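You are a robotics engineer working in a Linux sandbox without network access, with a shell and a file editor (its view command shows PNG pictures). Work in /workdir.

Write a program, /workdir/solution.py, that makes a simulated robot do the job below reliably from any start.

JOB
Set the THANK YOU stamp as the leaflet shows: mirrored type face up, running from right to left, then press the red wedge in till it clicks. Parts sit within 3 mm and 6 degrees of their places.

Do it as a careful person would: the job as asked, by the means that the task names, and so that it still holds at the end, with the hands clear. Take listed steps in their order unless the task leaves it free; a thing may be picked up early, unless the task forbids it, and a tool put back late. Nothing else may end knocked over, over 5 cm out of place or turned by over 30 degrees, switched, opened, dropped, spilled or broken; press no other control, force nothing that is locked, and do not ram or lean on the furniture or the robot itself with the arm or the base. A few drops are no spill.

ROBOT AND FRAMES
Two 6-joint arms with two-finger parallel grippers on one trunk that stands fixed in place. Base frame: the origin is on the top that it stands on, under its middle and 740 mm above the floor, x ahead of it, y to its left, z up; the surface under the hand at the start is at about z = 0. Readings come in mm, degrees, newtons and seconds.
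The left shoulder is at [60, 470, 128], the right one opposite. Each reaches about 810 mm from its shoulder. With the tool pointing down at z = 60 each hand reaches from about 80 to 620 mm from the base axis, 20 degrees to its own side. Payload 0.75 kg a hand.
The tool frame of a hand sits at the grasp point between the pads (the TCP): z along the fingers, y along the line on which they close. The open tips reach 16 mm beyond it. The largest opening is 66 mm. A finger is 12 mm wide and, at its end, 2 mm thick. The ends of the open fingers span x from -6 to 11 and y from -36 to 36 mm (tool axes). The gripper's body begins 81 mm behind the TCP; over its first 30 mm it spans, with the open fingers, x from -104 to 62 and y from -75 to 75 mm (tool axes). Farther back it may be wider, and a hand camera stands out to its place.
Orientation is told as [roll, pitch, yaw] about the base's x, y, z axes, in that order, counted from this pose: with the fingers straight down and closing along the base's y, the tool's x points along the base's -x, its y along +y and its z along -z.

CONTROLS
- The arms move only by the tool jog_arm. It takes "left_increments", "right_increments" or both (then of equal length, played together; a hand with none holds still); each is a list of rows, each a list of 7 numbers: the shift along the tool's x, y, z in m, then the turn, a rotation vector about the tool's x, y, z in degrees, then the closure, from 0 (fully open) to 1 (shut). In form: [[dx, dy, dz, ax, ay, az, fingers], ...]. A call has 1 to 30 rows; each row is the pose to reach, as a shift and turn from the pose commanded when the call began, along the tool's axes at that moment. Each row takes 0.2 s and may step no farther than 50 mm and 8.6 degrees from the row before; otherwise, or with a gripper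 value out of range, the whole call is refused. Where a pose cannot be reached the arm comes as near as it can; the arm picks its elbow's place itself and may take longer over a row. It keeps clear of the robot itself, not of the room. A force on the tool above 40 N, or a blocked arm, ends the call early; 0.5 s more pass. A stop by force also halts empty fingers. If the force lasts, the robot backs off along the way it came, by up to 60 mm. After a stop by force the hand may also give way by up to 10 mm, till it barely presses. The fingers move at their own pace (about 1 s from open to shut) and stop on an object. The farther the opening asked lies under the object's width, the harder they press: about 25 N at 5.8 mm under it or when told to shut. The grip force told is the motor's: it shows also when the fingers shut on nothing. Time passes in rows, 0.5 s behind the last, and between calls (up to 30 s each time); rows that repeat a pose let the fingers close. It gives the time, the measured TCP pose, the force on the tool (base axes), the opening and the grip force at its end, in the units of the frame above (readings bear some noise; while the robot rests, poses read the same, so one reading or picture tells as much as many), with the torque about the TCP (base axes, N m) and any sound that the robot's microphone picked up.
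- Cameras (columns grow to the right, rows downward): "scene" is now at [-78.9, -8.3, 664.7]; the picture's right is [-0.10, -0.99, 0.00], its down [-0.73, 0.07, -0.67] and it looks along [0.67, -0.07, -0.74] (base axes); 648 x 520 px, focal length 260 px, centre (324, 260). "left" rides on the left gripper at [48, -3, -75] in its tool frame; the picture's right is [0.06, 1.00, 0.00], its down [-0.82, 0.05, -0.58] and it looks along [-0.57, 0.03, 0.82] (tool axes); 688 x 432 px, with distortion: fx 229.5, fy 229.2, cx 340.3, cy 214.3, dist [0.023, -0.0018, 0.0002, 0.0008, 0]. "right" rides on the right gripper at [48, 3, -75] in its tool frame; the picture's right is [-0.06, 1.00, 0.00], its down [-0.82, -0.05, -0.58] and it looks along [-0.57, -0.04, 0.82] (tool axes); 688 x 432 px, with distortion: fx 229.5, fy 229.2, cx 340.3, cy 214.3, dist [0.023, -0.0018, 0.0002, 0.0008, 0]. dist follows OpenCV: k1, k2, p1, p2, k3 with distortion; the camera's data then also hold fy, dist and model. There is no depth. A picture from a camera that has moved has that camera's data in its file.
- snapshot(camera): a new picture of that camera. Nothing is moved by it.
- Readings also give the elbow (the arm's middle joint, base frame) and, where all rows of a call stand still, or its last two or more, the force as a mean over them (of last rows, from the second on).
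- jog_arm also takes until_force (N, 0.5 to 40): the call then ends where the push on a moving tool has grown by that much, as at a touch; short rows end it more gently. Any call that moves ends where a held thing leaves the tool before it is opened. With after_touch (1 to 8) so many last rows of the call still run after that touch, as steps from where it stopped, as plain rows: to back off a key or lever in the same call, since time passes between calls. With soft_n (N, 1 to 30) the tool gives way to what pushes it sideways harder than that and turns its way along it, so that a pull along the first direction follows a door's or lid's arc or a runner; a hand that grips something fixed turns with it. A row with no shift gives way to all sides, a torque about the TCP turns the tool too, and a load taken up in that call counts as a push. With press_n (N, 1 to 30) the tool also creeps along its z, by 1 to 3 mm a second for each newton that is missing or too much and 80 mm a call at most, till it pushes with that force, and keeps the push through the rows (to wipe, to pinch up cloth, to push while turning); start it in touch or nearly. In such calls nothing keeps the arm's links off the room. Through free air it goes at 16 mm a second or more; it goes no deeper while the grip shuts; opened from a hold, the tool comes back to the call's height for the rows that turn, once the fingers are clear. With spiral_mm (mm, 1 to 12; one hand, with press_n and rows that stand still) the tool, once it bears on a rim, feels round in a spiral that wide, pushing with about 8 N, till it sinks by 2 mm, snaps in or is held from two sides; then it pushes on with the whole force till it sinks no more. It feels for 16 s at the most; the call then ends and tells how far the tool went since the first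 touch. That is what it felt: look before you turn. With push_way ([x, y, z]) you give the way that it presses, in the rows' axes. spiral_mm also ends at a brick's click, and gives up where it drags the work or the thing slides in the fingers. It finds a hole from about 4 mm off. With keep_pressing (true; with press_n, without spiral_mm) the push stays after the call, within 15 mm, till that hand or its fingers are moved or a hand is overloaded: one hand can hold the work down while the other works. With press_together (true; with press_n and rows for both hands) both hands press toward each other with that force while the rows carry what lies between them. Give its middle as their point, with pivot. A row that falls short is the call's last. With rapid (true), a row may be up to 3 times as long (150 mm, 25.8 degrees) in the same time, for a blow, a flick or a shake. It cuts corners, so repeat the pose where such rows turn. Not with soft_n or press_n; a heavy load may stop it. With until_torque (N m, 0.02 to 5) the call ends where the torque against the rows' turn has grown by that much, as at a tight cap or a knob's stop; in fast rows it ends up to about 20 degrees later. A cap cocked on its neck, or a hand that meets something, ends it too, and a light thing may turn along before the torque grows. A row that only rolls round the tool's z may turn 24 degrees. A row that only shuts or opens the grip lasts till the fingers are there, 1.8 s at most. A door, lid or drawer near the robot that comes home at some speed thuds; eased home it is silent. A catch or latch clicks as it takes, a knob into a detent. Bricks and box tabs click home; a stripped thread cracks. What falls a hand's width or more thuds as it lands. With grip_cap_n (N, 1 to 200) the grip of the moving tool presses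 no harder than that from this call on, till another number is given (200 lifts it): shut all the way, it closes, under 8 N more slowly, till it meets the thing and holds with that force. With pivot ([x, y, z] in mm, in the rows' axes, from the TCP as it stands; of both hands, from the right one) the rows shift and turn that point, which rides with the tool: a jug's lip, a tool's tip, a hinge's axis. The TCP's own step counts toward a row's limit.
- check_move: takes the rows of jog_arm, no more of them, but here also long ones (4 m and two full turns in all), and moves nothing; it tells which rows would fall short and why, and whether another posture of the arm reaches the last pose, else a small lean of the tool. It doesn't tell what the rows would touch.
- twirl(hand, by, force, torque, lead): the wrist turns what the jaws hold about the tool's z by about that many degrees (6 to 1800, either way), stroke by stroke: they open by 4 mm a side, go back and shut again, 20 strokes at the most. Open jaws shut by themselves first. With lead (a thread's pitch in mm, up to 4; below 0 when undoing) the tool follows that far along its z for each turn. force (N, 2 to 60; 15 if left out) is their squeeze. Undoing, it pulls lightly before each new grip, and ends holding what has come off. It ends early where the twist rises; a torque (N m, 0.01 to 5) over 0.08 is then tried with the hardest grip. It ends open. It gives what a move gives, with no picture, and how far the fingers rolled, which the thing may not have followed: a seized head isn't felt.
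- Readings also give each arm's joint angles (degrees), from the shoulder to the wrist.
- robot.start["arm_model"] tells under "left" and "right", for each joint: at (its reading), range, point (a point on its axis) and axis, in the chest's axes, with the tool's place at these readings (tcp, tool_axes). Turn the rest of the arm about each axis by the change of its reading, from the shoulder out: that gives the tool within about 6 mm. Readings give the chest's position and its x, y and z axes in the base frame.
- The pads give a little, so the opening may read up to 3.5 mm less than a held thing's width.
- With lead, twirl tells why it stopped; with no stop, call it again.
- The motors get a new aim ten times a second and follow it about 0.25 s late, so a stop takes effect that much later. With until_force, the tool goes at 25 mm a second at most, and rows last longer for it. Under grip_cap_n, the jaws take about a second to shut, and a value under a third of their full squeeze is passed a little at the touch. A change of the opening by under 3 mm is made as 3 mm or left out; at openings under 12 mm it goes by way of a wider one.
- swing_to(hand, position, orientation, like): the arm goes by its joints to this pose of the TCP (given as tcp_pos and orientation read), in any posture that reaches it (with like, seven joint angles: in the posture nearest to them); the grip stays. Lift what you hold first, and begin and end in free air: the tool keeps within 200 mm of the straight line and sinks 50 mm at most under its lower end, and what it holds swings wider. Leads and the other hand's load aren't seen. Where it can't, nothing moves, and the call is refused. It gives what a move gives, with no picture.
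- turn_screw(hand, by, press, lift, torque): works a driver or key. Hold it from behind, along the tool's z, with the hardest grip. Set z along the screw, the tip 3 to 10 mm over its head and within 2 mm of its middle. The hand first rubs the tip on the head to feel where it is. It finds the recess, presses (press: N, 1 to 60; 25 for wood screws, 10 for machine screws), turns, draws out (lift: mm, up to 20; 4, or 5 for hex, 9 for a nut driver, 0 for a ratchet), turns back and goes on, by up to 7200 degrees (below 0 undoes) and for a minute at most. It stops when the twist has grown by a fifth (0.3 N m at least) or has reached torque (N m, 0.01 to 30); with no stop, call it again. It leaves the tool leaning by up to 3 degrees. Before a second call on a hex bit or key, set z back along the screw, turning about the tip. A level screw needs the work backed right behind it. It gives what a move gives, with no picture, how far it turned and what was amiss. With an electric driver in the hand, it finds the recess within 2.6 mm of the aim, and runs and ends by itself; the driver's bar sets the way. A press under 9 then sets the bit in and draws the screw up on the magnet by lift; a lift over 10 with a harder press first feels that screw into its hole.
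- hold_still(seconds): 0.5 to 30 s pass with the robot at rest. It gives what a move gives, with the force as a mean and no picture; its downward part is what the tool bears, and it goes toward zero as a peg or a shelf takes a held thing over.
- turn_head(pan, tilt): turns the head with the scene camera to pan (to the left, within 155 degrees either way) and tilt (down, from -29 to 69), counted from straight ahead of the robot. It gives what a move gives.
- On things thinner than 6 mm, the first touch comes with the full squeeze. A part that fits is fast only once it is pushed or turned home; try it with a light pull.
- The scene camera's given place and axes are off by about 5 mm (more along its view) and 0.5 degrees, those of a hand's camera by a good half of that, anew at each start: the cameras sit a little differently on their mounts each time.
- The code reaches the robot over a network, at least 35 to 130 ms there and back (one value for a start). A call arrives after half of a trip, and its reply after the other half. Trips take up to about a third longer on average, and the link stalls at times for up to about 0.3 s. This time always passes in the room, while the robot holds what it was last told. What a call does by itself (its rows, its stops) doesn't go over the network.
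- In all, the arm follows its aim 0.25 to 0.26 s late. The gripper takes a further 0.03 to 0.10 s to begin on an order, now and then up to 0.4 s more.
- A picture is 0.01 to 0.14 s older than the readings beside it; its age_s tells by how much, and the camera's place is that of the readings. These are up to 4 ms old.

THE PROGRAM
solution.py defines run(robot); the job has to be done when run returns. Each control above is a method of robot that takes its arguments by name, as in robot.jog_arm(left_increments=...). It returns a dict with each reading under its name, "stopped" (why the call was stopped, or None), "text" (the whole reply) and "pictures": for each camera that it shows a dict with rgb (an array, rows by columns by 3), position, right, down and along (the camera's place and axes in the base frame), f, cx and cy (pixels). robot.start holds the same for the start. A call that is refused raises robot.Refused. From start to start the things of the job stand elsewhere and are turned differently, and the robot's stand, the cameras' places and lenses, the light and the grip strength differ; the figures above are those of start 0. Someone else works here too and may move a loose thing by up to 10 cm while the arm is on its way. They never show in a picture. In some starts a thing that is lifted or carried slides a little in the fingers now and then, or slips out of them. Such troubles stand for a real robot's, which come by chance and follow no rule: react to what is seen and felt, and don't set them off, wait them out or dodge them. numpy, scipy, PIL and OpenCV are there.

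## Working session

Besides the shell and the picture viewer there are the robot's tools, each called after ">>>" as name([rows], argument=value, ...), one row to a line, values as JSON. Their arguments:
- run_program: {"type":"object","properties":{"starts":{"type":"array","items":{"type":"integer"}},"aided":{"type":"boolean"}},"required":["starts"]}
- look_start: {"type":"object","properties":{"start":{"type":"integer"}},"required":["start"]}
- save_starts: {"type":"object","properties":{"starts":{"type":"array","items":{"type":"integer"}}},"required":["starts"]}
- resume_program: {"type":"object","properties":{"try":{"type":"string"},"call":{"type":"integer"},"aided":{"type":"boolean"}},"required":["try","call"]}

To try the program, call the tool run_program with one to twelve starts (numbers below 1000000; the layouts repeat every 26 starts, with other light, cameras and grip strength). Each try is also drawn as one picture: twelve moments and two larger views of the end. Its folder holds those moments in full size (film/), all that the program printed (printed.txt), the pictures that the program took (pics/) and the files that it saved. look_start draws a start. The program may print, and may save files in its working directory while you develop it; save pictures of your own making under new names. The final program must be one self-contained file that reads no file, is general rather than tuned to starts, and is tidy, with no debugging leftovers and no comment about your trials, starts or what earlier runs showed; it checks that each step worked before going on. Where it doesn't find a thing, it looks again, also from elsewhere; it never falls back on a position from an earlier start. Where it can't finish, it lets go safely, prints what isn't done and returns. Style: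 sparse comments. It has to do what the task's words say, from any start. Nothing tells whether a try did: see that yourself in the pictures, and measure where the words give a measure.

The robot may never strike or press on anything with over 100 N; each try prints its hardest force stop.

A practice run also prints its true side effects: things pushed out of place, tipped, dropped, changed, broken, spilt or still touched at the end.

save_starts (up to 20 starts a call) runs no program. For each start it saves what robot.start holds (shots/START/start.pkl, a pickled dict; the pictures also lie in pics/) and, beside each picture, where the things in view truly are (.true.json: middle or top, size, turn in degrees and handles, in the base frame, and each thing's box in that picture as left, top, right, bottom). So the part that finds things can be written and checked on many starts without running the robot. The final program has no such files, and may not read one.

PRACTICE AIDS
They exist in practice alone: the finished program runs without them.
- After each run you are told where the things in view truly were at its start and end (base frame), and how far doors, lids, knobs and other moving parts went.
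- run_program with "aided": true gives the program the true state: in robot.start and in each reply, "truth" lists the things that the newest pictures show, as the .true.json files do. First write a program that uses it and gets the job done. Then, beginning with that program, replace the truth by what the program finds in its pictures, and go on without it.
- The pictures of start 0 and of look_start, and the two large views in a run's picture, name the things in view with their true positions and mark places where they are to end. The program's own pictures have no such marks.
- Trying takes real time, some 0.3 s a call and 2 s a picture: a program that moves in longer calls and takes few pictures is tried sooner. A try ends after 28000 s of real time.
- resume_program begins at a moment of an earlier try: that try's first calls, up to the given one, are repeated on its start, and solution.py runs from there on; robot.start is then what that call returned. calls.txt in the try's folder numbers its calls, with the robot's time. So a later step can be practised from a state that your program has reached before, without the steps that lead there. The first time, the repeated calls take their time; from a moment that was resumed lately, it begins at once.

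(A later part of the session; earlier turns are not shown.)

```bash
cd /workdir; cat src/j_job.py
```

```text
# The job

HEAD_POSES = ((0, 55), (25, 50), (-25, 50), (0, 68))
WEDGE_PLAY = 2.6
GUARDS = (131, 122, 115, 110, 103)
SWEEP = [(x, y * s, 15.0) for s in (-1, 1) for y in (100, 300) for x in (-110, 20, 140)]


class Stuck(Exception):
    """The job can't be finished."""


def is_set(part):
    if part is None or part.name not in ROW:
        return False
    gaps = [gap(part.T, slot(part.name) @ flip) for flip in (HERE, HALF_TURN)[:1 + part.shape.twofold]]
    limits, angle = ((2.2, 4.5, 2), 5) if part.shape.typed else ((2.5, 4, 9), 12)
    if part.name == ROW[-2] and gaps[0][1] > WEDGE_PLAY:
        return False
    return bool(np.all(np.abs(gaps[0][:3]) < limits)) and min(norm(g[3:]) for g in gaps) < rad(angle)


def face_down(part):
    return part.T[2, 2] < -0.7


def way_to(view, p):
    return (view.cam[:3, 3] - p) / norm(view.cam[:3, 3] - p)


def unseen_sides(part, ways):
    """How much these ways of looking leave unseen of the four sides of an upright part."""
    return sum(max(0, 0.45 - max(s * way @ part.T[:3, k] for way in ways)) for k in (0, 1) for s in (-1, 1))


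def shows_well(view, p):
    round_it = p + np.array(list(itertools.product((-17, 17), (-17, 17), (-10, 14))))
    return norm(view.cam[:3, 3] - p) < 220 and way_to(view, p)[2] > 0.6 and view.sees(view.pixels(round_it)).all()


class Job:
    def __init__(self, robot):
        self.robot = robot
        self.calibration = Calibration()
        self.arms = [Arm(robot, side, self.calibration) for side in SIDES]
        self.parts, self.unknown, self.empty, self.failed, self.cleared = [], [], [], [], []
        self.board = self.first_overview = self.surveyed = self.taken_from = None
        self.leaflet, self.presses, self.fresh_starts, self.trouble = [], 0, 0, False

    def named(self, name):
        return next((p for p in self.parts if p.name == name), None)

    def missing(self):
        return [name for name in SHAPES if not self.named(name)]

    def remember(self, part):
        if part:
            self.parts = [p for p in self.parts if p.name != part.name or p.name == UNREAD] + [part]
        return part

    def forget(self, part):
        self.parts = [p for p in self.parts if p is not part]

    def solids(self, without=None):
        return [p.solid for p in self.parts if p is not without]

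    def standing(self, boxes):
        back = inv(self.calibration.board())
        return [(back @ T, corners) for T, corners in boxes]

    def room(self, without=None, guard=GUARDS[0]):
        """All that the arms keep clear of; the guard is the radius that the robot keeps free round its shoulders."""
        unknown = [(pose(p=p), box((-18, 18), (-18, 18), (-20, 16))) for p in self.unknown]
        robot = self.standing(MAST + STANDS + shoulder_stands(guard, 88))
        return Solids([TABLE, *FIXTURES, *self.leaflet, *robot, *self.solids(without), *unknown])

    # Looking

    def picture(self, camera):
        return View(self.robot.snapshot(camera=camera)["pictures"][camera])

    def get_ready(self):
        start = self.robot.start
        for arm in self.arms:
            view = View(start["pictures"][arm.side])
            told = inv(read_pose(start, arm.side)) @ view.cam
            arm.swing(parking(arm.side))
            arm.parked = True
            arm.mount = find_mount([view, self.picture(arm.side)], arm.width, told)

    def overview(self):
        for arm in self.arms:
            arm.park(self.room)
        for head in (None, *HEAD_POSES):
            if head:
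                self.turn_head(*head)
            view = self.picture("scene")
            board = find_board(view)
            if board is not None:
                view.cam = inv(board) @ view.cam
                if self.board is None or norm(gap(board, self.board) / np.r_[[12] * 3, [rad(3)] * 3]) > 1.5:
                    self.calibration.place_board(board)
                    self.board, self.leaflet, self.first_overview, self.parts, self.empty = board, [], None, [], []
                    for arm in self.arms:
                        arm.calibrated = False
                self.leaflet = self.leaflet or find_leaflet(view)
                if self.leaflet:
                    overview = Overview(view, board, self.leaflet + self.standing(STANDS), self.first_overview)
                    self.first_overview = self.first_overview or overview
                    return overview
        raise Stuck("the board and the leaflet weren't found")

    def turn_head(self, pan, tilt):
        self.robot.turn_head(pan=pan, tilt=tilt)
        self.first_overview = None

    def use(self, arm):
        """Get the other arm out of the way and, the first time, learn this one's errors over the holder."""
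        for other in self.arms:
            if other is not arm:
                other.park(self.room)
        s, good = -arm.chain.sign, 0
        for azimuth, lean, p in ((180, 0, (0, 60, 95)), (100, 15, (0, 70, 80)), (140, 0, (-20, 110, 120)),
                                 (200, 10, (0, 90, 140)), (90, 0, (-30, 150, 110))):
            T = tip_at(facing(s * azimuth, lean), np.array(p) * [1, s, 1])
            if not arm.calibrated and arm.route(T, self.room(), OPEN):
                arm.travel(T, self.room(), OPEN)
                good += self.look(arm).placed
                arm.calibrated = good == 2
        if not arm.calibrated:
            raise Mishap("the holder doesn't show in the hand's camera")

    def look(self, arm):
        view = self.picture(arm.side)
        mask_fingers(view, arm.mount, arm.width)
        held = [(arm.tool() @ arm.load[1], arm.load[0].box)] if arm.load else []
        self.calibration.board_may_have_moved(0.15)
        view.placed = self.calibration.correct(arm.side, arm.q, view, arm.mount, self.solids() + held)
        return view

    def look_at(self, p, dislike=None):
        """A picture of the place from above, or else from the side that is disliked least; None if there's none."""
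        angles = ((48, 25), (42, 8), (30, 0)) if dislike else ((12, 0), (25, 15), (40, 25))
        options = []
        for arm, azimuth, (k, (zenith, lean)) in itertools.product(self.arms, range(0, 360, 30), enumerate(angles)):
            way, R = turn_z(rad(azimuth)) @ turn_y(rad(zenith)) @ EZ, facing(azimuth, lean)
            to_tip = R @ (TIP - arm.mount[:3, 3])
            T = tip_at(R, p + way * max((max(64 - p[2], 31) - to_tip[2]) / way[2], 0 if dislike else 185) + to_tip)
            cost = arm.strain(T) + 0.4 * abs(arm.joints(T) - arm.q).max() + arm.parked + 0.2 * k * k
            options.append((cost + (dislike(way) if dislike else 0), arm, T))
        room = self.room()
        for cost, arm, T in sorted(options, key=lambda o: o[0])[:20]:
            if cost < 10 and arm.clearance(T, OPEN, room) > 6 and arm.route(T, room, OPEN):
                self.use(arm)
                arm.travel(T, room, OPEN)
                return self.look(arm)
        return None

    def examine(self, seed, views):
        """Find out what lies at the seed, from the views so far and from new ones."""
        def dislike(way):
            ways = [way_to(v, seed) for v in shots]
            if not part or part.name != UNREAD:
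                return sum(9 * math.exp(-3 * norm(way - w) ** 2) for w in ways)
            unseen = unseen_sides(part, [way, *ways]) if face_down(part) else max(0, 0.75 - way @ part.T[:3, 2])
            return 12 * unseen + 10 * any(norm(way - w) < 0.3 for w in ways)
        others, part = self.solids(), None
        shots = sorted((v for v in views if shows_well(v, seed)), key=lambda v: norm(v.cam[:3, 3] - seed))[:1]
        for count in range(1, 5):
            if len(shots) < count:
                view = self.look_at(seed, dislike if shots else None)
                if view is None:
                    break
                shots.append(view)
                views.append(view)
            letter = read_letter(shots[-1], seed, others)
            if letter and letter.flat and letter.T[2, 2] > 0.9 and letter.match > 0.8:
                return letter
            if count == 1:
                part = letter
                continue
            for guess in (p for p in (letter, part) if p and p.name != UNREAD):
                guess = guess.again(shots, 2.5, 8, 10).again(shots).settled()
                if guess.sure():
                    return guess
            wedge = "wedge" in self.missing() and match_outline([SHAPES["wedge"]], shots, seed, others)
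            if wedge:
                return wedge
            area = max(colour_blob(shots[-1], seed, wooden, others + HOLDER + RIMS)[1] for wooden in (False, True))
            if area < 60 and not hidden(seed[None], shots[-1].cam[:3, 3], others + HOLDER)[0]:
                self.empty.append(seed)
                return None
            shapes = {WIDTHS[n]: UNREAD_SHAPES[n] for n in self.missing() if n in UNREAD_SHAPES}
            part = match_outline(list(shapes.values()), shots, seed, others) if shapes else None
            seed = part.place if part else seed
            # A block on its side has much the same outline as one that lies face down.
            if part and count > 2 and not face_down(part):
                return part
        return part if len(shots) > 1 else None

    def explain(self, seeds_left, views=()):
        """Examine seeds till all parts are known; seeds_left leaves out what the known ones explain."""
        views, done = list(views), []
        while len(self.parts) < len(SHAPES) and len(done) < 40:
            seeds = [s for s in seeds_left() if all(norm((s - d)[:2]) > 12 for d in done + self.empty + self.unknown)]
            if not seeds:
                break
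            done.append(min(seeds, key=lambda s: norm(s - done[-1])) if done else seeds[0])
            if not self.remember(self.examine(done[-1], views)):
                self.unknown.append(done[-1])
            known = [p.place for p in self.parts] + self.empty
            self.unknown = [s for s in self.unknown if all(norm((s - p)[:2]) > 20 for p in known)]

    def along_holder(self):
        """Seeds in the channel and, where it is filled, on top of the type."""
        P = np.array([(0.0, y, 33) for y in range(-84, 85, 21)])
        return P + np.outer(self.room().distance(P + 3 * EZ) <= 0, 24 * EZ)

    def survey(self, name):
        """Take stock of the table, and search ever more widely while the named part is missing."""
        overview = self.overview()
        self.parts = [p for p in self.parts if overview.shows(p) or in_holder(p.place)]
        self.unknown, before = [], len(self.parts)
        for least in (0.45, 0.28, 0.18):
            if least > 0.2 or self.lacks(name):
                self.explain(lambda: overview.seeds(self.solids(), least))
        if self.lacks(name):
            self.empty, self.unknown = [], []
            self.explain(self.along_holder)
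        for head in HEAD_POSES[:3]:
            if self.lacks(name):
                self.turn_head(*head)
                overview = self.overview()
                self.explain(lambda: overview.seeds(self.solids(), 0.3))
        for p in SWEEP:
            view = self.lacks(name) and self.look_at(np.array(p))
            if view:
                near = Overview(view, self.board, self.leaflet + self.standing(STANDS))
                self.explain(lambda: [s for s in near.seeds(self.solids(), 0.3) if norm(s - p) < 140], [view])
        if self.lacks(name):
            raise Stuck(f"the {name} wasn't found")
        complete = len(self.parts) >= len(SHAPES)
        self.unknown = [] if complete else self.unknown
        self.surveyed = name if complete or len(self.parts) == before else None

    def find_again(self, part, view):
        """Refit a known part in a new view; forget it if it is no longer there."""
        self.forget(part)
        seen = part.refit(view, self.solids())
        if seen is None or seen.shape.typed and seen.shape.facing(view, seen.T)[-1] > 0.5 and (seen.match or 0) < 0.9:
            letter = read_letter(view, part.place, self.solids())
            if letter and (seen is None or letter.match > (seen.match or 0) + 0.03):
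                seen = letter
        return None if seen and seen.name == UNREAD and seen.T[2, 2] > 0.7 else self.remember(seen)

    def check_row(self, view):
        for part in [p for p in self.parts if in_holder(p.place) and shows_well(view, p.place)]:
            part.views = []
            seen = part.refit(view, self.solids(part))
            self.forget(part)
            self.remember(seen if is_set(seen) else self.examine(part.place, []))

    # Handling

    def take(self, part, move, guard):
        arm = move.arm
        self.use(arm)
        self.failed.append(move.key)
        arm.clicked = False
        arm.travel(backed(part.T @ move.grip, HOVER), self.room(), move.opening)
        seen = self.find_again(part, self.look(arm))
        if seen is None or seen.name != part.name:
            self.surveyed = None
            return False
        if norm(gap(seen.T, part.T) / np.r_[[6] * 3, [rad(12)] * 3]) > 1:
            return False
        tool, planner = seen.T @ move.grip, Planner(self.arms, part.shape, self.room(seen, guard - 2))
        if planner.take_cost(move, seen.T) == np.inf or not arm.reaches([shifted(tool, -2 * EZ), raised(tool, 95)]):
            self.failed.append(move.key)
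            return False
        arm.follow(line(arm.tool(), backed(tool, 30), 14), move.opening)
        arm.lower(backed(tool, 17), 1.2)
        self.forget(seen)
        arm.go(tool, 8)
        if norm(arm.miss(tool)) > 4 or arm.miss(tool)[2] > 2 and arm.push > 14:
            raise Mishap("the fingers didn't get round the part")
        held = inv(arm.tool()) @ seen.T
        arm.grip(0)
        if not -4.5 < arm.width - move.span < 3:
            raise Mishap("the grip missed")
        held[1, 3] = 0
        arm.load = part.shape, pose(inv(move.grip)[:3, :3], held[:3, 3])
        self.failed, self.taken_from = [], seen.T
        if in_holder(seen.place) and 3 < tilt(seen.T) < 25:
            # A block that is canted in the channel would lift the holder with it.
            arm.go(pose(levelled(seen.T), seen.place + 5 * EZ) @ inv(arm.load[1]), 2)
        return True

    def see_load(self, arm):
        """Measure how the part sits between the fingers; tells whether both it and the board showed."""
        view = self.look(arm)
        shape, held = arm.load
        tool = view.cam @ inv(arm.mount)
        for wide in (1, 2):
            B = twists_in(pose(held[:3, :3]), spread([2.5 * wide, 0.5, 2.5 * wide], [1.2, 6 * wide, 1.2]))
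            part = Part(shape, [view], Part(shape, [view], tool @ held, B, [], 20 * wide).T, 0.7 * B / wide, [])
            if part.sure(0.45):
                ray = way_to(view, part.place)
                in_depth = ray @ (part.place - apply(tool, held[:3, 3]))
                arm.load = shape, inv(tool) @ shifted(part.T, -ray * np.clip(in_depth, -3, 3) / 2)
                return view.placed
        return False

    def let_go(self, arm):
        shape, held = arm.load
        T, arm.load = arm.tool() @ held, None
        arm.grip(arm.width + 1 + SPARE)
        self.calibration.board_may_have_moved(0.5)
        arm.go(shifted(arm.tool(), 42 * EZ))
        view = self.look(arm)
        expected = Part(shape, [view], T, spread(1.5, 2), self.solids()).settled()
        expected.views = []
        seen = self.find_again(expected, view)
        if not seen or not seen.flat or in_holder(seen.place) and not is_set(seen):
            self.forget(seen)
            self.remember(self.examine(T[:3, 3], []))

    def set_aside(self, arm, target):
        arm.travel(shifted(target, 20 * EZ) @ inv(arm.load[1]), self.room())
        self.see_load(arm)
        tool = target @ inv(arm.load[1])
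        arm.lower(shifted(tool, 7 * EZ), 3)
        arm.go(shifted(tool, -1.2 * EZ), 5)
        self.let_go(arm)

    def set_in_row(self, arm, target):
        """Lower the part a little short of the row's end, and slide a block up against it."""
        def tool(dy, dz):
            return shifted(target, (0, dy, dz)) @ inv(arm.load[1])
        shape = arm.load[0]
        last = [p.place[1] - slot(p.name)[1, 3] for p in map(self.named, ROW[:ROW.index(shape.name)][-1:]) if p]
        short = max(last + [0]) + 4 if shape.typed else min(max(last + [0]) / 2, 1)
        arm.travel(tool(short, 33), self.room())
        for height, within in ((17, 1.5), (13, 0.8)):
            if not self.see_load(arm):
                raise Mishap("the part or the holder doesn't show")
            if arm.clearance(tool(0, 0), arm.width + SPARE, self.room()) < -3 or arm.strain(tool(0, 0)) == np.inf:
                raise Mishap("the part sits badly in the fingers")
            arm.lower(tool(short, height if shape.typed else height + 11), within)
        arm.go(tool(short, 0), 6)
        if arm.miss(tool(short, 0))[2] > 2 and arm.push < 5:
            arm.go(tool(short, -2), 4)
        above = arm.miss(tool(short, 0))[2]
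        if above > (4.5 if shape.typed else 8):
            raise Mishap("the part doesn't go in")
        if shape.typed:
            arm.go(tool(-1.2, max(0, above - 1)), 4)
        self.cleared = []
        self.let_go(arm)

    def way_aside(self, shape, room, takes):
        planners = (Planner(self.arms, shape, room, self.failed, anyhow) for anyhow in (False, True))
        return next(filter(None, (planner.aside(takes(planner)) for planner in planners)), None)

    def clear_away(self, parts):
        """Set aside the first of these parts that can be taken and hasn't been moved in vain already."""
        for cramped, part in itertools.product((False, True), (p for p in parts if self.cleared.count(p.name) < 2)):
            guard = GUARDS[-cramped]
            move = self.way_aside(part.shape, self.room(part, guard), lambda planner: planner.takes(part.T, cramped))
            if move:
                if self.take(part, move, guard):
                    self.cleared.append(part.name)
                    self.set_aside(move.arm, move.target)
                return
        raise Stuck("no grip reaches a part that has to be moved")

    def advance(self, name):
        """Take the named part one move nearer to its slot, or make room for that."""
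        part = self.named(name) or self.named(UNREAD)
        loose = [p for p in self.parts if p.name in (*ROW[ROW.index(name):], UNREAD)]
        intruders = sorted((p for p in loose if in_holder(p.place)), key=lambda p: -p.place[1])
        if any(p is not part for p in intruders):
            self.clear_away(intruders)
            return
        for guard in GUARDS:
            move = Planner(self.arms, part.shape, self.room(part, guard), self.failed).plan(part.T, guard < GUARDS[0])
            if move:
                if self.take(part, move, guard):
                    (self.set_in_row if move.final else self.set_aside)(move.arm, move.target)
                return
            self.unknown = []
        away = {p: min(norm(p.place - part.place), norm(p.place - slot(name)[:3, 3])) for p in loose if p is not part}
        self.clear_away([*sorted((p for p in away if away[p] < 70), key=away.get), part])

    def press_wedge(self):
        for y in (-45, 40):
            view = self.look_at(np.array([0.0, y, 33]))
            if view:
                self.check_row(view)
        if self.next_name():
            return
        if self.presses == 4:
            raise Stuck("the wedge doesn't click")
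        room = self.room(self.named("wedge"))
        home = apply(slot("wedge"), SHAPES["wedge"].half * EZ)
        options = [(arm, tip_at(facing(azimuth, lean), home))
                   for arm in self.arms for azimuth in range(0, 360, 15) for lean in (-12, 0, 12, 24)]
        arm, tool = min(options, key=lambda o: o[0].strain(o[1]) + lean_cost(o[1]) + 2 * abs(o[1][1, 0])
                        + (o[0].side == "right") + tight_cost(o[0].clearance(o[1], 0, room)))
        self.use(arm)
        arm.travel(shifted(tool, 30 * EZ), self.room(), 0)
        wedge = self.named("wedge")
        self.look(arm)
        tool = tip_at(tool[:3, :3], apply(wedge.T, wedge.shape.half * EZ))
        arm.lower(shifted(tool, 6 * EZ), 0.8)
        arm.go(shifted(tool, -EZ), 4)
        self.presses += 1
        arm.press()
        self.calibration.board_may_have_moved(1)
        arm.go(shifted(tool, 45 * EZ))
        arm.grip(OPEN)
        self.check_row(self.look(arm))

    def recover(self):
        """Get clear after a mishap, and set down what is still held."""
        self.surveyed = None
        for arm in (arm for arm in self.arms if not arm.parked):
            if not arm.load and arm.width > max(8, arm.opening + 3):
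                arm.grip(min(OPEN, arm.width + 5))
            arm.lift()
            if arm.load and arm.width > 8:
                self.see_load(arm)
                shape, held = arm.load
                move = self.way_aside(shape, self.room(), lambda planner: [Move(arm, inv(held), arm.width, 0)])
                self.set_aside(arm, move.target if move else self.taken_from)
            arm.load = None
        self.trouble = False

    def unset(self):
        return [name for name in ROW if not is_set(self.named(name))]

    def next_name(self):
        return next(iter(self.unset()), None)

    def locked(self):
        wedge = self.named("wedge")
        return any(arm.clicked for arm in self.arms) and wedge is not None and in_holder(wedge.place)

    def lacks(self, name):
        return not (self.named(name) or name != "wedge" and self.named(UNREAD))

    def step(self):
        name = self.next_name()
        if not all(arm.mount is not None for arm in self.arms):
            self.get_ready()
        elif name is None:
            self.press_wedge()
        elif name != self.surveyed or self.lacks(name):
            self.survey(name)
        else:
            self.advance(name)

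    def withdraw(self):
        for arm in self.arms:
            arm.park(self.room)

    def withdrawn(self):
        return all(arm.parked for arm in self.arms)

    def start_afresh(self):
        """Forget what was seen of the loose parts, in case some of it is wrong."""
        self.parts = [p for p in self.parts if is_set(p)]
        self.unknown, self.empty, self.failed, self.cleared, self.surveyed = [], [], [], [], None
        self.fresh_starts += 1

    def keep_at(self, action, done, tries):
        for _ in range(tries):
            try:
                if self.trouble:
                    self.recover()
                if done():
                    return
                action()
            except (Mishap, self.robot.Refused):
                self.trouble = True
            except Stuck:
                if self.fresh_starts == 2:
                    raise
                self.start_afresh()
        raise Stuck("too many steps went wrong")

    def left_undone(self):
        names = ", ".join(self.unset())
        return [f"not seen in place: {names}"] * bool(names) + ["the wedge hasn't clicked"] * (not self.locked())


def run(robot):
    job, faults = Job(robot), []
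    for action, done, tries in ((job.step, job.locked, 150), (job.withdraw, job.withdrawn, 5)):
        try:
            job.keep_at(action, done, tries)
        except Stuck as why:
            faults.append(str(why))
    faults += job.left_undone()
    print("Not done: " + "; ".join(faults) if faults else "The type is set and the wedge has clicked in.")
```

```bash
cd /workdir; cat dev/crop.py; cat src/g_find.py
```

```text
"""crop.py out RUN:call[:x,y,z[:half]] ...  crops of calibrated hand views round a board point"""
import sys,pickle,cv2,numpy as np,glob
exec(''.join(open(f).read() for f in sorted(glob.glob('/workdir/src/[ab]*.py'))))
def load(run,call):
    d=next(v for v in pickle.load(open(f'/workdir/runs/{run}/views.pkl','rb')) if v['call']==call)
    v=View(dict(rgb=cv2.imread(d['file'])[:,:,::-1].copy(),f=d['focal'][0],fy=d['focal'][1],cx=d['centre'][0],cy=d['centre'][1],dist=d['dist'],right=d['cam'][:3,0],down=d['cam'][:3,1],along=d['cam'][:3,2],position=d['cam'][:3,3]))
    return v,d
if __name__=='__main__':
    ims=[]
    for a in sys.argv[2:]:
        run,call,*rest=a.split(':'); v,d=load(run,int(call)); im=cv2.imread(d['file'])
        p=np.array(eval(rest[0])) if rest else np.array([0,0,30.]); h=int(rest[1]) if len(rest)>1 else 70
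        u,w=np.rint(v.pixels(p)).astype(int); im=cv2.copyMakeBorder(im,400,400,400,400,0)[w+400-h:w+400+h,u+400-h:u+400+h]
        im=cv2.resize(im,(400,400),interpolation=cv2.INTER_CUBIC); cv2.putText(im,a[4:].split(':')[0]+' '+call,(5,15),0,.5,(0,0,255)); ims.append(im)
    n=min(4,len(ims)); ims+=[0*ims[0]]*(-len(ims)%n)
    cv2.imwrite(sys.argv[1],np.vstack([np.hstack(ims[i:i+n]) for i in range(0,len(ims),n)]))


# Finding the parts

STANCES = [np.eye(3), turn_y(-np.pi / 2), rot(EX * np.pi / 2), turn_y(np.pi), turn_y(np.pi / 2), rot(-EX * np.pi / 2)]
SLANTS = [turn_z(rad(a)) @ turn_y(rad(b)) for b, step in ((27, 45), (58, 30), (90, 15)) for a in range(0, 360, step)]
LYING = [turn_z(rad(a)) @ R for R in STANCES[:4] for a in range(0, 360, 20)]
TUMBLED = Rotation.from_quat(np.random.default_rng(0).normal(size=(360, 4))).as_matrix()
PITCH, SPAN, SLACK = 1.25, 13, 12


def square(n):
    u, v = np.meshgrid(*[np.arange(-n, n + 1) * PITCH] * 2)
    return np.stack([u, v, 0 * u], -1)


def letter_templates():
    keys, patterns, masks = [], [], []
    for shape in SHAPES.values():
        for a in range(0, (180 if shape.twofold else 360) * shape.typed, 15):
            P = square(SPAN).reshape(-1, 3) @ turn_z(rad(a))
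            mask = np.all(np.abs(P) < shape.half - 0.5, 1)
            pattern = (shape.shade(P) - shape.shade(P)[mask].mean()) * mask
            keys.append((shape, turn_z(rad(a))))
            patterns.append(pattern / norm(pattern))
            masks.append(mask)
    return keys, np.array(patterns, np.float32).T, np.array(masks, np.float32).T


TEMPLATES, PATTERNS, MASKS = letter_templates()


class Part:
    """A shape fitted to some views, starting from a guess of its pose."""

    def __init__(self, shape, views, guess, B, others, search=0, flat=False):
        self.shape, self.name, self.views, self.others, self.flat = shape, shape.name, views, others, flat
        fit = Fit(views, lambda v, T: shape.edges(v, T, others), guess, B, search)
        self.T, self.quality, self.mass = fit.T, fit.quality, fit.mass
        matches = [m for m in (shape.likeness(v, self.T, others) for v in views) if m is not None]
        self.match = max(matches, default=None)
        coloured, area = sum(shape.colour(v, self.T, others) for v in views)
        self.colour = (coloured + 80) / (area + 80)
        self.score = self.quality + self.colour + (self.match or 0)

    @property
    def solid(self):
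        return self.T, self.shape.box

    @property
    def place(self):
        return self.T[:3, 3]

    def overlap(self):
        P = np.vstack([apply(self.T, self.shape.dots.reshape(-1, 3)), self.place])
        return -Solids([TABLE, *FIXTURES, *self.others]).distance(P).min()

    def sure(self, match=0.7):
        if self.match is None:
            return self.quality > 0.4 and self.mass > 12 and self.colour > 0.85 and self.overlap() < 3.5
        return self.match > match and self.score > 1.4 + match and self.overlap() < 3.5

    def again(self, views, shift=2, degrees=4, search=0):
        return Part(self.shape, views, self.T, spread(shift, degrees), self.others, search)

    def on_ground(self, views, search=0):
        """The same part refitted flat on the ground, on the side that is lowest now."""
        guess = put_on_ray(views[-1], self.shape, levelled(self.T), self.place)
        B = upright_spread(guess, [2, 2, 0.1], [0.1, 0.1, 3])
        return Part(self.shape, views, guess, B, self.others, search, flat=True)

    def refit(self, view, others):
        """The part as a new view shows it, helped by the old ones where they agree; None if it isn't there."""
        self.others = others
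        seen = self.again([view], 2.5, 4, 10).again([view])
        if seen.sure(0.6) and self.views:
            both = seen.again([*self.views[-2:], view])
            seen = both if both.sure(0.6) and both.quality > 0.9 * min(seen.quality, self.quality) else seen
        seen = seen.settled()
        if self.flat and not (seen.flat and seen.sure(0.6)):
            flat = self.on_ground([view], 10)
            seen = flat if flat.sure(0.6) and (flat.score > seen.score - 0.2 or not seen.sure(0.6)) else seen
        return seen if seen.sure(0.6) else None

    def settled(self):
        """The flat pose, where that explains the views about as well."""
        if tilt(self.T) > 15:
            return self
        flat = self.on_ground(self.views)
        good = norm(flat.place - self.place) < 7 and flat.overlap() < 1.5 and flat.score > self.score - 0.2
        return flat if good else self


def tilt(T):
    """By how many degrees a part is off lying flat on one of its sides."""
    return math.degrees(math.acos(min(1, np.abs(T[2, :3]).max())))


def levelled(T):
    k = np.argmax(np.abs(T[2, :3]))
    return rot(np.cross(T[:3, k] * np.sign(T[2, k]), EZ)) @ T[:3, :3]


def upright_spread(T, shift, degrees):
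    return twists_in(pose(T[:3, :3]), spread(shift, degrees))


def put_on_ray(view, shape, R, through):
    """The pose in which the shape, turned by R, rests on the ground with its middle on the ray through a point."""
    eye, p = view.cam[:3, 3], through
    for _ in range(2):
        z = ground_height(p) - (shape.corners @ R[2]).min()
        p = eye + (through - eye) * (z - eye[2]) / (through[2] - eye[2])
    return pose(R, p)


def varied(guesses, count, alike):
    """The best of these (score, shape, ...), but only so many alike in shape."""
    out = []
    for guess in sorted((g for g in guesses if g[0] > 0.4), key=lambda g: -g[0]):
        if len(out) < count and sum(g[1] is guess[1] for g in out) < alike:
            out.append(guess)
    return out


def letter_guesses(view, seed, slants, others):
    out = []
    toward = (view.cam[:3, 3] - seed) / norm(view.cam[:3, 3] - seed)
    count = MASKS.sum(0)
    for R in (R for R in slants if R[:, 2] @ toward > 0.3):
        uv = view.pixels(apply(pose(R, seed + R[:, 2] * INK_LEVEL), square(SPAN + SLACK)))
        flat = view.at(uv, view.tone)
        wooden = cv2.blur(np.float32(view.coloured(uv, True)), (13, 13))[SPAN:-SPAN, SPAN:-SPAN].reshape(-1, 1)
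        windows = np.lib.stride_tricks.sliding_window_view(flat - flat.mean(), (2 * SPAN + 1,) * 2)
        windows = windows.reshape(-1, len(PATTERNS))
        score = windows @ PATTERNS / np.sqrt(windows ** 2 @ MASKS - (windows @ MASKS) ** 2 / count + GRAIN ** 2 * count)
        score -= 0.8 * wooden
        places = seed + square(SLACK).reshape(-1, 3)[score.argmax(0)] @ R.T
        for best, shape, turn, p in varied(zip(score.max(0), *zip(*TEMPLATES), places), 5, 2):
            T = put_on_ray(view, shape, R @ turn, p)
            coloured, area = shape.colour(view, T, others)
            out.append((best - 0.4 * (area - coloured) / (area + 150), shape, T))
    return [g[1:] for g in varied(out, 10, 3)]


def read_letter(view, seed, others):
    """The block near the seed whose type face the view shows, or None."""
    found, best = [], None
    for slants in ([np.eye(3)], SLANTS):
        for _ in range(2):
            for shape, T in letter_guesses(view, seed, slants, others):
                part = Part(shape, [view], T, upright_spread(T, [2.5, 2.5, 4], 8), others, 10).again([view]).settled()
                found += [part] if part.match and part.sure() else []
            best = max(found, key=lambda p: p.score + p.mass / 80, default=None)
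            if not best or norm(best.place - seed) < 6:
                break
            seed = best.place
        if best and best.match > 0.85 and best.quality > 0.5:
            break
    return best


def colour_blob(view, seed, wooden, others):
    """The middle of the wooden or else red patch at the seed, and its area."""
    ray = seed - view.cam[:3, 3]
    grid = square(16)[..., :2] @ np.linalg.svd(ray[None])[2][1:]
    area = 0
    for _ in range(3):
        uv = view.pixels(seed + grid)
        hit = cv2.morphologyEx(np.uint8(view.coloured(uv, wooden)), cv2.MORPH_OPEN, np.ones((5, 5), np.uint8))
        P = seed + grid[(hit > 0) & view.sees(uv) & (norm(grid, axis=2) < 18)]
        P = P[~hidden(P + 0.2 * (P - view.cam[:3, 3]), view.cam[:3, 3], others)]
        area = len(P) * PITCH ** 2
        seed = P.mean(0) if area else seed
    return seed, area


def match_outline(shapes, views, seed, others):
    """The part that best explains the outline at the seed in two or more views, or None."""
    middle, area = colour_blob(views[-1], seed, shapes[0].typed, others)
    if area < 150:
        return None
    for turns, degrees in ((LYING, [3, 3, 8]), (TUMBLED, 10))[:len(views) - 1]:
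        found = []
        for shape, R in itertools.product(shapes, turns):
            if R[2, 2] < 0.7 or not shape.typed:
                T = put_on_ray(views[-1], shape, R, middle)
                found.append(Part(shape, views, T, upright_spread(T, [2, 2, 1], degrees), others))
        found = sorted(found, key=lambda p: -p.quality - p.colour)[:10]
        found = [p.again(views, 2.5, 10, 10).again(views).settled() for p in found]
        if any(p.sure() for p in found):
            return max((p for p in found if p.sure()), key=lambda p: p.quality + p.colour)
    return None


class Overview:
    """A picture laid flat in the board's frame, and what stands out in it."""
    STEP = 2.5
    GRID = np.stack([*np.meshgrid(np.arange(-260, 290, STEP), np.arange(-500, 500, STEP), indexing="ij"),
                     np.full((220, 400), 16.0)], -1)

    def __init__(self, view, board, screens, first=None):
        self.view = view
        uv = view.pixels(self.GRID)
        self.img = np.dstack([np.log(view.at(uv).mean(2) + 25), 1.2 * view.at(uv, view.hue)])
        odd = np.minimum(*[norm(self.img - median_filter(self.img, size), axis=2) for size in ((41, 1, 1), (1, 41, 1))])
        table = ~self.covered([SLAB, *RIMS], 1)
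        hue = np.where(table, self.img[..., 1], np.median(self.img[table, 1]))
        odd = np.maximum(odd * ~self.covered(RIMS, 0), 2 * (hue - median_filter(hue, 17)))
        holder = self.covered([(HERE, box((-36, 36), (-114, 114), (0, 32)))], 2)
        change = self.img - (first or self).img
        odd[holder] = 0.6 * norm(change - np.median(change[holder], 0), axis=2)[holder]
        self.odd = np.clip(median_filter(odd, 3) / 0.07 - 0.9, 0, 1)
        where = apply(board, self.GRID)
        self.open = view.sees(uv) & ~self.covered(screens, 2) & (where[..., 0] > -10) & (np.abs(where[..., 1]) < 500)

    def covered(self, solids, grow):
        mask = np.zeros(self.GRID.shape[:2], np.uint8)
        eye = self.view.cam[:3, 3]
        for T, corners in solids:
            P = apply(T, list(itertools.product(*corners.T))) - eye
            cells = ((eye + P * (16 - eye[2]) / P[:, 2:] - self.GRID[0, 0]) / self.STEP)[:, 1::-1]
            cv2.fillConvexPoly(mask, cv2.convexHull(np.rint(cells).astype(np.int32)), 1)
        return cv2.dilate(mask, np.ones((2 * grow + 1,) * 2, np.uint8)) > 0

    def shows(self, part):
        inside = self.covered([part.solid], 0)
        return (self.odd[inside] * self.open[inside]).sum() > 0.15 * self.open[inside].sum() - 2

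    def seeds(self, known, least):
        """The places of the things that stand out and aren't known yet, strongest first."""
        odd = self.odd * (self.open & ~self.covered(known, 2))
        mass = cv2.GaussianBlur(odd, (0, 0), 3.2)
        peaks = np.argwhere((mass == maximum_filter(mass, 11)) & (mass > least))
        peaks = sorted(peaks, key=lambda c: -mass[tuple(c)])
        return [put_on_ray(self.view, SHAPES["N"], np.eye(3), self.GRID[tuple(c)])[:3, 3] for c in peaks]
```

```bash
cd /workdir; cat src/f_shape.py; cat src/b_view.py
```

```text
# The parts: x across the row, y toward the letter's top, z out of the type face

ROW = ("T", "H", "A", "N", "K", "heart", "Y", "O", "U", "wedge")
WIDTHS = dict(T=15, H=20, A=18, N=19, K=17, heart=22, Y=16, O=21, U=19, wedge=14, E=14, L=13)
UNREAD = "unread block"
ARC = np.linspace(0, 2 * np.pi, 49)
STROKES = dict(
    T=[[(-1, 1), (1, 1)], [(0, 1), (0, -1)]],
    H=[[(-1, -1), (-1, 1)], [(1, -1), (1, 1)], [(-1, 0), (1, 0)]],
    A=[[(-1, -1), (0, 1), (1, -1)], [(-0.65, -0.33), (0.65, -0.33)]],
    N=[[(-1, 1), (-1, -1), (1, 1), (1, -1)]],
    K=[[(1, -1), (1, 1)], [(1, -0.24), (-1, 1)], [(0.3, 0.18), (-1, -1)]],
    Y=[[(-1, 1), (0, 0), (1, 1)], [(0, 0), (0, -1)]],
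    O=[np.c_[np.cos(ARC), np.sin(ARC)]],
    U=[[(1, 1), *np.c_[np.cos(ARC[:25]), -0.22 - 0.78 * np.sin(ARC[:25])], (-1, 1)]],
    E=[[(-1, 1), (1, 1), (1, -1), (-1, -1)], [(1, 0), (-0.5, 0)]],
    L=[[(1, 1), (1, -1), (-1, -1)]])
INK_SCALE, INK_HALF = 10, 250
WOOD_TOP, PLATE_TOP, INK_LEVEL = 9.0, 10.8, 11.5
TAPER = (6.5, 3.0, 1.0)


def draw_ink(name):
    ink = np.zeros((2 * INK_HALF + 1,) * 2, np.uint8)
    if name == "heart":
        y = 2.5 + 13 * np.cos(ARC) - 5 * np.cos(2 * ARC) - 2 * np.cos(3 * ARC) - np.cos(4 * ARC)
        curve = 0.6 * np.c_[16 * np.sin(ARC) ** 3, y]
        return cv2.fillPoly(ink, [np.rint(curve * INK_SCALE + INK_HALF).astype(np.int32)], 1)
    for line in STROKES[name]:
        curve = np.array(line) * [WIDTHS[name] / 2 - 2.8, 8.4]
        cv2.polylines(ink, [np.rint(curve * INK_SCALE + INK_HALF).astype(np.int32)], False, 1, round(2.7 * INK_SCALE))
    return ink


class Shape:
    def __init__(self, name, width):
        self.name, self.typed, self.letter = name, name != "wedge", None
        self.half = np.array([width, 24, 25 if self.typed else 21]) / 2
        self.twofold = name in ("H", "N", "O", "wedge")
        x, y, z = self.half
        self.box = box((-x, x), (-y, y), (-z, PLATE_TOP + 0.3 if self.typed else z))
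        rise, dx, dy = TAPER
        rings = ([(x - 0.3, y - 0.3, -z), (x - 0.2, y - 0.2, WOOD_TOP), (x - 0.3, y - 0.3, PLATE_TOP)] if self.typed
                 else [(x - dx, y - dy, -z), (x, y, rise - z), (x, y, z)])
        signs = ((-1, -1), (1, -1), (1, 1), (-1, 1))
        self.corners = np.array([(a * s, b * t, c) for a, b, c in rings for s, t in signs])
        walls = [(k + i, k + (i + 1) % 4, k + 4 + (i + 1) % 4, k + 4 + i) for k in (0, 4) for i in range(4)]
        faces = [(3, 2, 1, 0), *walls, (8, 9, 10, 11)]
        loops = self.corners[np.array(faces)]
        self.middles = loops.mean(1)
        self.normals = np.cross(loops[:, 2] - loops[:, 0], loops[:, 3] - loops[:, 1])
        self.areas = norm(self.normals, axis=1) / 2
        self.normals /= 2 * self.areas[:, None]
        self.pale = (np.arange(10) >= 5) & self.typed
        shares = [(0.14 + 0.18 * i, 0.14 + 0.18 * j) for i in range(5) for j in range(5)]
        self.dots = np.array([[(1 - u) * (1 - v), u * (1 - v), u * v, (1 - u) * v] for u, v in shares]) @ loops
        owner = {(f[i - 1], f[i]): n for n, f in enumerate(faces) for i in range(4)}
        body, between = [], []
        for (a, b), n in owner.items():
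            if a < b:
                body.append(edge(self.corners[a], self.corners[b], EZ, ANY, 2.5))
                between += [sorted((n, owner[b, a]))] * len(body[-1])
        self.body, self.between = np.vstack(body), np.array(between)
        self.body[:, 6:9] = -self.body[:, :3] / norm(self.body[:, :3], axis=1, keepdims=True)
        if self.typed and name != UNREAD:
            ink = draw_ink(name)
            self.letter = self.trace(ink)
            self.ink = cv2.GaussianBlur(ink.astype(np.float32), (0, 0), 0.7 * INK_SCALE)
            u, v = np.meshgrid(np.arange(1 - x, x - 0.9), np.arange(1 - y, y - 0.9))
            self.face = np.c_[u.ravel(), v.ravel(), np.full(u.size, PLATE_TOP)]

    @staticmethod
    def trace(ink):
        out = []
        for c in cv2.findContours(ink, cv2.RETR_LIST, cv2.CHAIN_APPROX_NONE)[0]:
            c = (c[:, 0] - INK_HALF) / INK_SCALE
            t = (np.roll(c, -4, 0) - np.roll(c, 4, 0))[::18]
            t /= norm(t, axis=1, keepdims=True)
            zero = np.zeros(len(t))
            dark = np.tile(DARK, (len(t), 1)) / 3 ** 0.5
            out.append(np.c_[c[::18], zero, t, zero, t[:, 1], -t[:, 0], zero, dark, zero + 1])
        return np.vstack(out)

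    def shade(self, P):
        return -self.ink[tuple(np.rint(P[:, 1::-1].T * INK_SCALE + INK_HALF).astype(int))]

    def facing(self, view, T):
        eye = apply(inv(T), view.cam[:3, 3])
        return ((eye - self.middles) * self.normals).sum(1) / norm(eye)

    def edges(self, view, T, others=()):
        """The edges that the view should show, each with the colour step against what lies behind it."""
        eye, facing = view.cam[:3, 3], self.facing(view, T)
        shown, pale = (facing > 0.02)[self.between], self.pale[self.between]
        outline = shown.sum(1) == 1
        E = self.body.copy()
        P = apply(T, E[:, :3])
        on_board = over_board(P + (P - eye) * (BOARD_TOP - P[:, 2:]) / np.minimum((P - eye)[:, 2:], -1e-3))
        tints = [(1.15, 0.3, -1.6), (0.7, 0.68, 0.2)] if self.typed else [(0.45, -0.65, -0.6), (0.86, -0.4, -0.3)]
        E[outline, 9:12] = np.array(tints)[on_board[outline].astype(int)]
        if self.typed:
            rim, seam = outline & pale.all(1), (pale.sum(1) == 1) & shown[:, 0]
            E[rim, 9:12] = 3 ** -0.5
            E[seam, 6:12] = [0, 0, -1, 1.0, 0.25, -1.5]
            E = E[np.where(pale.any(1), seam | rim & on_board, outline)]
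            if self.letter is not None and facing[-1] > 0.25:
                L = self.letter.copy()
                near_side = ((apply(inv(T), eye) - L[:, :3]) * L[:, 6:9]).sum(1) < 0
                L[:, 2] = np.where(near_side, PLATE_TOP, self.half[2] - 0.3)
                E = np.vstack([E, L])
        else:
            crease = (self.normals[self.between].prod(1).sum(1) < 0.95) & (facing > 0.15)[self.between].all(1)
            E[crease, 12] = 0.5
            E = E[outline | crease]
        return E[~hidden(apply(T, E[:, :3]), eye, [*others, *HOLDER])]

    def colour(self, view, T, others=()):
        """The area of the body that shows in its own colour, and the area that should."""
        facing = self.facing(view, T)
        shown = (facing > 0.15) & ~self.pale
        shown[-1] |= self.name == UNREAD and facing[-1] > 0.3
        if not shown.any():
            return np.zeros(2)
        P = apply(T, self.dots[shown].reshape(-1, 3))
        uv = view.pixels(P)
        area = np.repeat((facing * self.areas)[shown] / 25, 25) * view.sees(uv)
        area *= ~hidden(P, view.cam[:3, 3], [*others, *HOLDER, SLAB])
        return np.array([area @ (view.coloured(uv, self.typed) != np.repeat(self.pale[shown], 25)), area.sum()])

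    def likeness(self, view, T, others=()):
        """How well the type face matches the picture; None where the picture doesn't show that face."""
        if self.letter is None or self.facing(view, T)[-1] < 0.3:
            return None
        P = apply(T, self.face)
        uv = view.pixels(P)
        shown = view.sees(uv) & ~hidden(P, view.cam[:3, 3], [*others, *HOLDER, SLAB])
        if shown.mean() < 0.6:
            return None
        face, way = self.face[shown], apply(inv(T), view.cam[:3, 3]) - PLATE_TOP * EZ
        relief = np.min([self.shade(face + way * h / way[2]) for h in np.linspace(0, self.half[2] - PLATE_TOP, 3)], 0)
        both = np.c_[view.at(uv[shown], view.tone), relief]
        seen, model = (both - face @ np.linalg.lstsq(face, both, rcond=None)[0]).T  # less the light's slope
        correlation = np.mean(seen * model) / (model.std() * math.hypot(seen.std(), GRAIN))
        wrong_ink = np.average(view.coloured(uv[shown], False) != (self.name == "heart"), weights=relief ** 4 + 1e-9)
        return float(correlation - 0.4 * view.coloured(uv[shown], True).mean() - 0.3 * wrong_ink)


SHAPES = {name: Shape(name, width) for name, width in WIDTHS.items()}
UNREAD_SHAPES = {name: Shape(UNREAD, WIDTHS[name]) for name in ROW[:-1]}


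# Pictures and the fitting of edge models to them

GRAIN = 0.05


class View:
    def __init__(self, pic):
        self.img = pic["rgb"].astype(np.float32)
        self.focal = np.array([pic["f"], pic.get("fy", pic["f"])])
        self.centre = np.array([pic["cx"], pic["cy"]], float)
        self.dist = np.array(pic.get("dist", np.zeros(5)), float)
        u, _, vt = np.linalg.svd(np.array([pic["right"], pic["down"], pic["along"]]).T)
        self.cam = pose(u @ vt, pic["position"])
        self.clear = np.ones(self.img.shape[:2], np.uint8)

    def hue(self):
        """Above 0 for bare wood, well below 0 for red, 0 for the table and the type faces."""
        h = np.log(cv2.GaussianBlur(self.img, (0, 0), 0.8) + 12) @ np.array([-0.7, 1.7, -1], np.float32)
        green = self.img[..., 1] * (self.img.max(2) < 250)
        return h - np.median(h[green >= np.percentile(green, 75)])

    def coloured(self, uv, wooden):
        return self.at(uv, self.hue) > 0.07 if wooden else self.at(uv, self.hue) < -0.25

    def tone(self):
        return np.log(self.img[..., 1] + 50)

    def project(self, X):
        depth = np.maximum(X[..., 2], 1.0)
        x, y = np.clip(X[..., 0] / depth, -2.5, 2.5), np.clip(X[..., 1] / depth, -2.5, 2.5)
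        k1, k2, p1, p2, k3 = self.dist
        r = x * x + y * y
        f = 1 + np.minimum(r, 4) * (k1 + np.minimum(r, 4) * (k2 + np.minimum(r, 4) * k3))
        xy = [x * f + 2 * p1 * x * y + p2 * (r + 2 * x * x), y * f + 2 * p2 * x * y + p1 * (r + 2 * y * y)]
        return np.stack(xy, -1) * self.focal + self.centre

    def pixels(self, X):
        return self.project(apply(inv(self.cam), X))

    def at(self, uv, img=None, mode=cv2.INTER_LINEAR):
        grid = uv.reshape(uv.shape[0], -1, 2).astype(np.float32)
        img = self.img if img is None else img
        return cv2.remap(img, grid, None, mode).reshape(uv.shape[:-1] + img.shape[2:])

    def sees(self, uv):
        return self.at(uv, self.clear, cv2.INTER_NEAREST) > 0


def edge(a, b, inward, tint, step, weight=1.0):
    """Samples of an edge: point, direction, way into its face, colour step into the face, weight."""
    a, b = np.array(a, float), np.array(b, float)
    n = max(1, round(norm(b - a) / step))
    rest = np.r_[(b - a) / norm(b - a), inward, np.array(tint) / max(norm(tint), 1e-9), weight]
    return np.c_[a + np.outer((np.arange(n) + 0.5) / n, b - a), np.tile(rest, (n, 1))]


def frame(x, y, z, tint, step, weight=1.0, sides=range(4), hole=False):
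    """Edges of a level rectangle; its sides count from y[0] by way of x[1]."""
    c = np.array([(x[0], y[0], z), (x[1], y[0], z), (x[1], y[1], z), (x[0], y[1], z)], float)
    out = []
    for i in sides:
        a, b, inward = c[i], c[(i + 1) % 4], (c[i - 1] - c[i]) * (-1 if hole else 1)
        out.append(edge(a, b, inward / norm(inward), tint, step, weight))
    return np.vstack(out)


class Profiles:
    """The colour steps across a model's edges, and how the edges move with a twist of the model."""
    STEP = 0.5

    def __init__(self, views, edges_of, T, reach):
        k = int(reach / self.STEP)
        self.offsets = np.arange(-k, k + 1) * self.STEP
        rows = [self.sample(v, edges_of(v, T), inv(v.cam) @ T, k) for v in views]
        rows = [r for r in rows if r]
        self.count = sum(len(r[0]) for r in rows)
        if rows:
            self.edges, self.seen, self.raw, self.strength, self.jacobian = map(np.concatenate, zip(*rows))
            self.weight = self.edges[:, 12]

    def sample(self, view, E, T, k):
        X = apply(T, E[:, :3])
        uv = view.project(X)
        keep = (X[:, 2] > 15) & view.sees(uv) if len(E) else np.zeros(0, bool)
        if not keep.any():
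            return None
        E, X, uv = E[keep], X[keep], uv[keep]
        along = view.project(X + 0.1 * E[:, 3:6] @ T[:3, :3].T) - uv
        inward = view.project(X + 0.1 * E[:, 6:9] @ T[:3, :3].T) - uv
        along /= norm(along, axis=1, keepdims=True) + 1e-9
        n = along[:, ::-1] * [1, -1]
        n *= np.where((n * inward).sum(1) < 0, -1, 1)[:, None]
        line = uv[:, None] + n[:, None] * (np.arange(-k - 2, k + 3) * self.STEP)[:, None]
        colour = sum(view.at(line + along[:, None] * d) for d in (-1, 0, 1)) / 3
        seen = view.sees(line)
        seen = seen[:, 4:] & seen[:, :-4]
        step = colour[:, 4:] - colour[:, :-4]
        level = 6 + 0.9 * colour.mean(2).max(1, keepdims=True) ** 0.5
        signed = (step * E[:, None, 9:12]).sum(2)
        raw = np.where(E[:, 9:12].any(1)[:, None], signed, norm(step, axis=2)) * seen
        g = n * view.focal / X[:, 2:]
        g = np.c_[g, -(g * X[:, :2]).sum(1) / X[:, 2]] @ T[:3, :3]
        return E, seen, raw, np.maximum(raw, 0) ** 2 / (raw ** 2 + level ** 2), np.c_[g, np.cross(E[:, :3], g)]

    def score(self, shifts, blur):
        soft = cv2.dilate(self.strength, np.ones((1, 2 * int(blur) + 1), np.uint8))
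        soft = cv2.GaussianBlur(soft, (0, 1), blur / self.STEP) if blur else soft
        soft = np.pad(soft * self.weight[:, None], ((0, 0), (1, 1)))
        i = np.clip(np.rint((shifts - self.offsets[0]) / self.STEP).astype(int) + 1, 0, soft.shape[1] - 1)
        return soft[np.arange(self.count), i].sum(-1)

    def peaks(self, shifts, window):
        inner = self.raw[:, 1:-1]
        top = (inner >= self.raw[:, :-2]) & (inner >= self.raw[:, 2:]) & self.seen[:, :-2] & self.seen[:, 2:]
        near = np.exp(-0.5 * ((self.offsets[1:-1] - shifts[:, None]) / window) ** 2)
        value = top * np.sqrt(np.maximum(inner, 0)) * self.strength[:, 1:-1] * near
        row, i = np.arange(self.count), value.argmax(1) + 1
        a, b, c = self.raw[row, i - 1], self.raw[row, i], self.raw[row, i + 1]
        where = self.offsets[i] + self.STEP * np.clip(0.5 * (a - c) / np.minimum(a - 2 * b + c, -1e-6), -1, 1)
        return where, self.strength[row, i] * (value.max(1) > 0)

    def settle(self, B, z0, dz, windows):
        J = self.jacobian @ B
        for window in windows:
            where, strength = self.peaks(J @ dz, window)
            for _ in range(2):
                w = self.weight * strength / (1 + ((where - J @ dz) / (0.6 * window)) ** 2) ** 2 / max(window, 1) ** 2
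                info = J.T @ (J * w[:, None])
                dz = np.linalg.solve(info + np.eye(len(dz)), J.T @ (w * where) - z0)
        support = strength / (1 + ((where - J @ dz) / 0.9) ** 2) ** 2
        return dz, info, support


class Fit:
    """Pose of a model in some views: the guess moved by the twists B @ z, z being unit normal."""

    def __init__(self, views, edges_of, guess, B, search=0):
        self.T, self.z, self.info = guess, np.zeros(B.shape[1]), np.zeros((B.shape[1],) * 2)
        rounds = [(search, None)] * bool(search) + [(6, (3, 2, 1.5)), (3.5, (1.3, 1, 1))]
        for reach, windows in rounds:
            p = Profiles(views, edges_of, self.T, reach)
            if p.count < 6:
                self.quality = self.mass = 0.0
                return
            if windows is None:
                self.z = self.search(p, B)
            else:
                dz, self.info, support = p.settle(B, self.z, 0 * self.z, windows)
                self.z = self.z + dz
                self.mass = float(support @ p.weight)
                self.quality = self.mass / p.weight.sum()
            self.T = guess @ screw(B @ self.z)

    @staticmethod
    def search(p, B):
        rng = np.random.default_rng(0)
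        J = p.jacobian @ B
        Z = rng.normal(0, 1.1, (2500, B.shape[1]))
        for blur, scale in ((3.0, 0.2), (2.0, 0.0)):
            best = Z[np.argsort(0.5 * (Z ** 2).sum(1) - p.score(Z @ J.T, blur))[:40]]
            Z = np.repeat(best, 40, 0) + rng.normal(0, scale, (1600, B.shape[1]))
        ends = np.array([p.settle(B, 0 * z, z, (4, 2.5, 1.5))[0] for z in [0 * best[0], *best[:24:3]]])
        return ends[np.argmax(p.score(ends @ J.T, 0.6) - 0.5 * (ends ** 2).sum(1))]
```

```bash
mkdir -p /tmp/w; cd /tmp/w; ls /workdir/runs/032_start174/pics | head -5; ls /workdir/runs/032_start174/pics | grep -E '^(32[0-9]|35[0-9]|36[01])' ; cat /workdir/dev/replay.py | head -60; (export OMP_NUM_THREADS=1; T=600 timeout 550 python /workdir/dev/replay.py 032_start174 2>&1 | tail -3)
```

```text
000_left.json
000_left.png
000_right.json
000_right.png
000_scene.json
326_right.json
326_right.png
350_right.json
350_right.png
353_left.json
353_left.png
360_left.json
360_left.png
"""replay.py RUN [solution]: feed a try's logged replies to its program; saves the calibrated views."""
import sys,pickle,cv2,numpy as np,types,os
import glob
def files(run):
    log=pickle.load(open(f'/workdir/runs/{run}/log.pkl','rb'))['log']
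    F=sorted(glob.glob(f'/workdir/runs/{run}/pics/*.png'),key=lambda f:int(os.path.basename(f).split('_')[0]))[3:]
    calls=[i+1 for i,l in enumerate(log) if l[2]!='refused' and l[2]['pictures']]
    assert len(calls)==len(F),(len(calls),len(F))
    return dict(zip(calls,F))
class Robot:
    class Refused(Exception): pass
    def __init__(s,run):
        s.run=run; d=pickle.load(open(f'/workdir/runs/{run}/log.pkl','rb')); s.log=d['log']; s.start=d['start']; s.i=0; s.files=files(run)
    def __getattr__(s,name):
        def call(**kw):
            if s.i>=len(s.log) or s.log[s.i][0]!=name: raise TimeoutError('replay ends at %d'%s.i)
            r=s.log[s.i][2]; s.i+=1
            if r=='refused': raise s.Refused('refused')
            r=dict(r); r['pictures']={c:{**p,'rgb':cv2.imread(s.files[s.i])[:,:,::-1].copy()} for c,p in r['pictures'].items()}
            return r
        return call
def replay(run,sol=None):
    m=types.ModuleType('sol'); sys.modules['sol']=m; G=m.__dict__
    exec(open(sol or f'/workdir/runs/{run}/solution.py').read(),G); G['OFFLINE']=True
    out=[]; look=G['Job'].look
    def spy(self,arm):
        v=look(self,arm); n=len(G['LOG'])
        out.append(dict(call=n,file=self.robot._r.files[n],side=arm.side,cam=v.cam,mount=arm.mount,width=arm.width,placed=v.placed,focal=v.focal,centre=v.centre,dist=v.dist,
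             truth={k:G['true_at'](k) for k in G['TRUTH']},load=arm.load and (arm.load[0].name,arm.load[1]),parts={p.name:p.T for p in self.parts}))
        return v
    G['Job'].look=spy
    G["LIMIT"]["time"]=float(os.environ.get("T",9999)); G["run"](Robot(run))
    return G,out
if __name__=='__main__':
    for run in sys.argv[1:]:
        G,out=replay(run); pickle.dump(out,open(f'/workdir/runs/{run}/views.pkl','wb')); print(run,len(out))

calls 364 sim 600 real 42 cpu 42 mishaps ["321 set_in_row the part or the holder doesn't s"]
032_start174 80
```

```bash
cd /tmp/w; R=032_start174; python /workdir/dev/crop.py /tmp/w/c.png $R:306:66,0,38:70 $R:321:0,84,62:70 $R:342:0,84,62:70 $R:351:0,84,32:60 $R:353:0,84,32:50 $R:356:0,84,32:60 $R:358:0,84,32:60 $R:361:0,84,32:60
```

```text
(no output)
```

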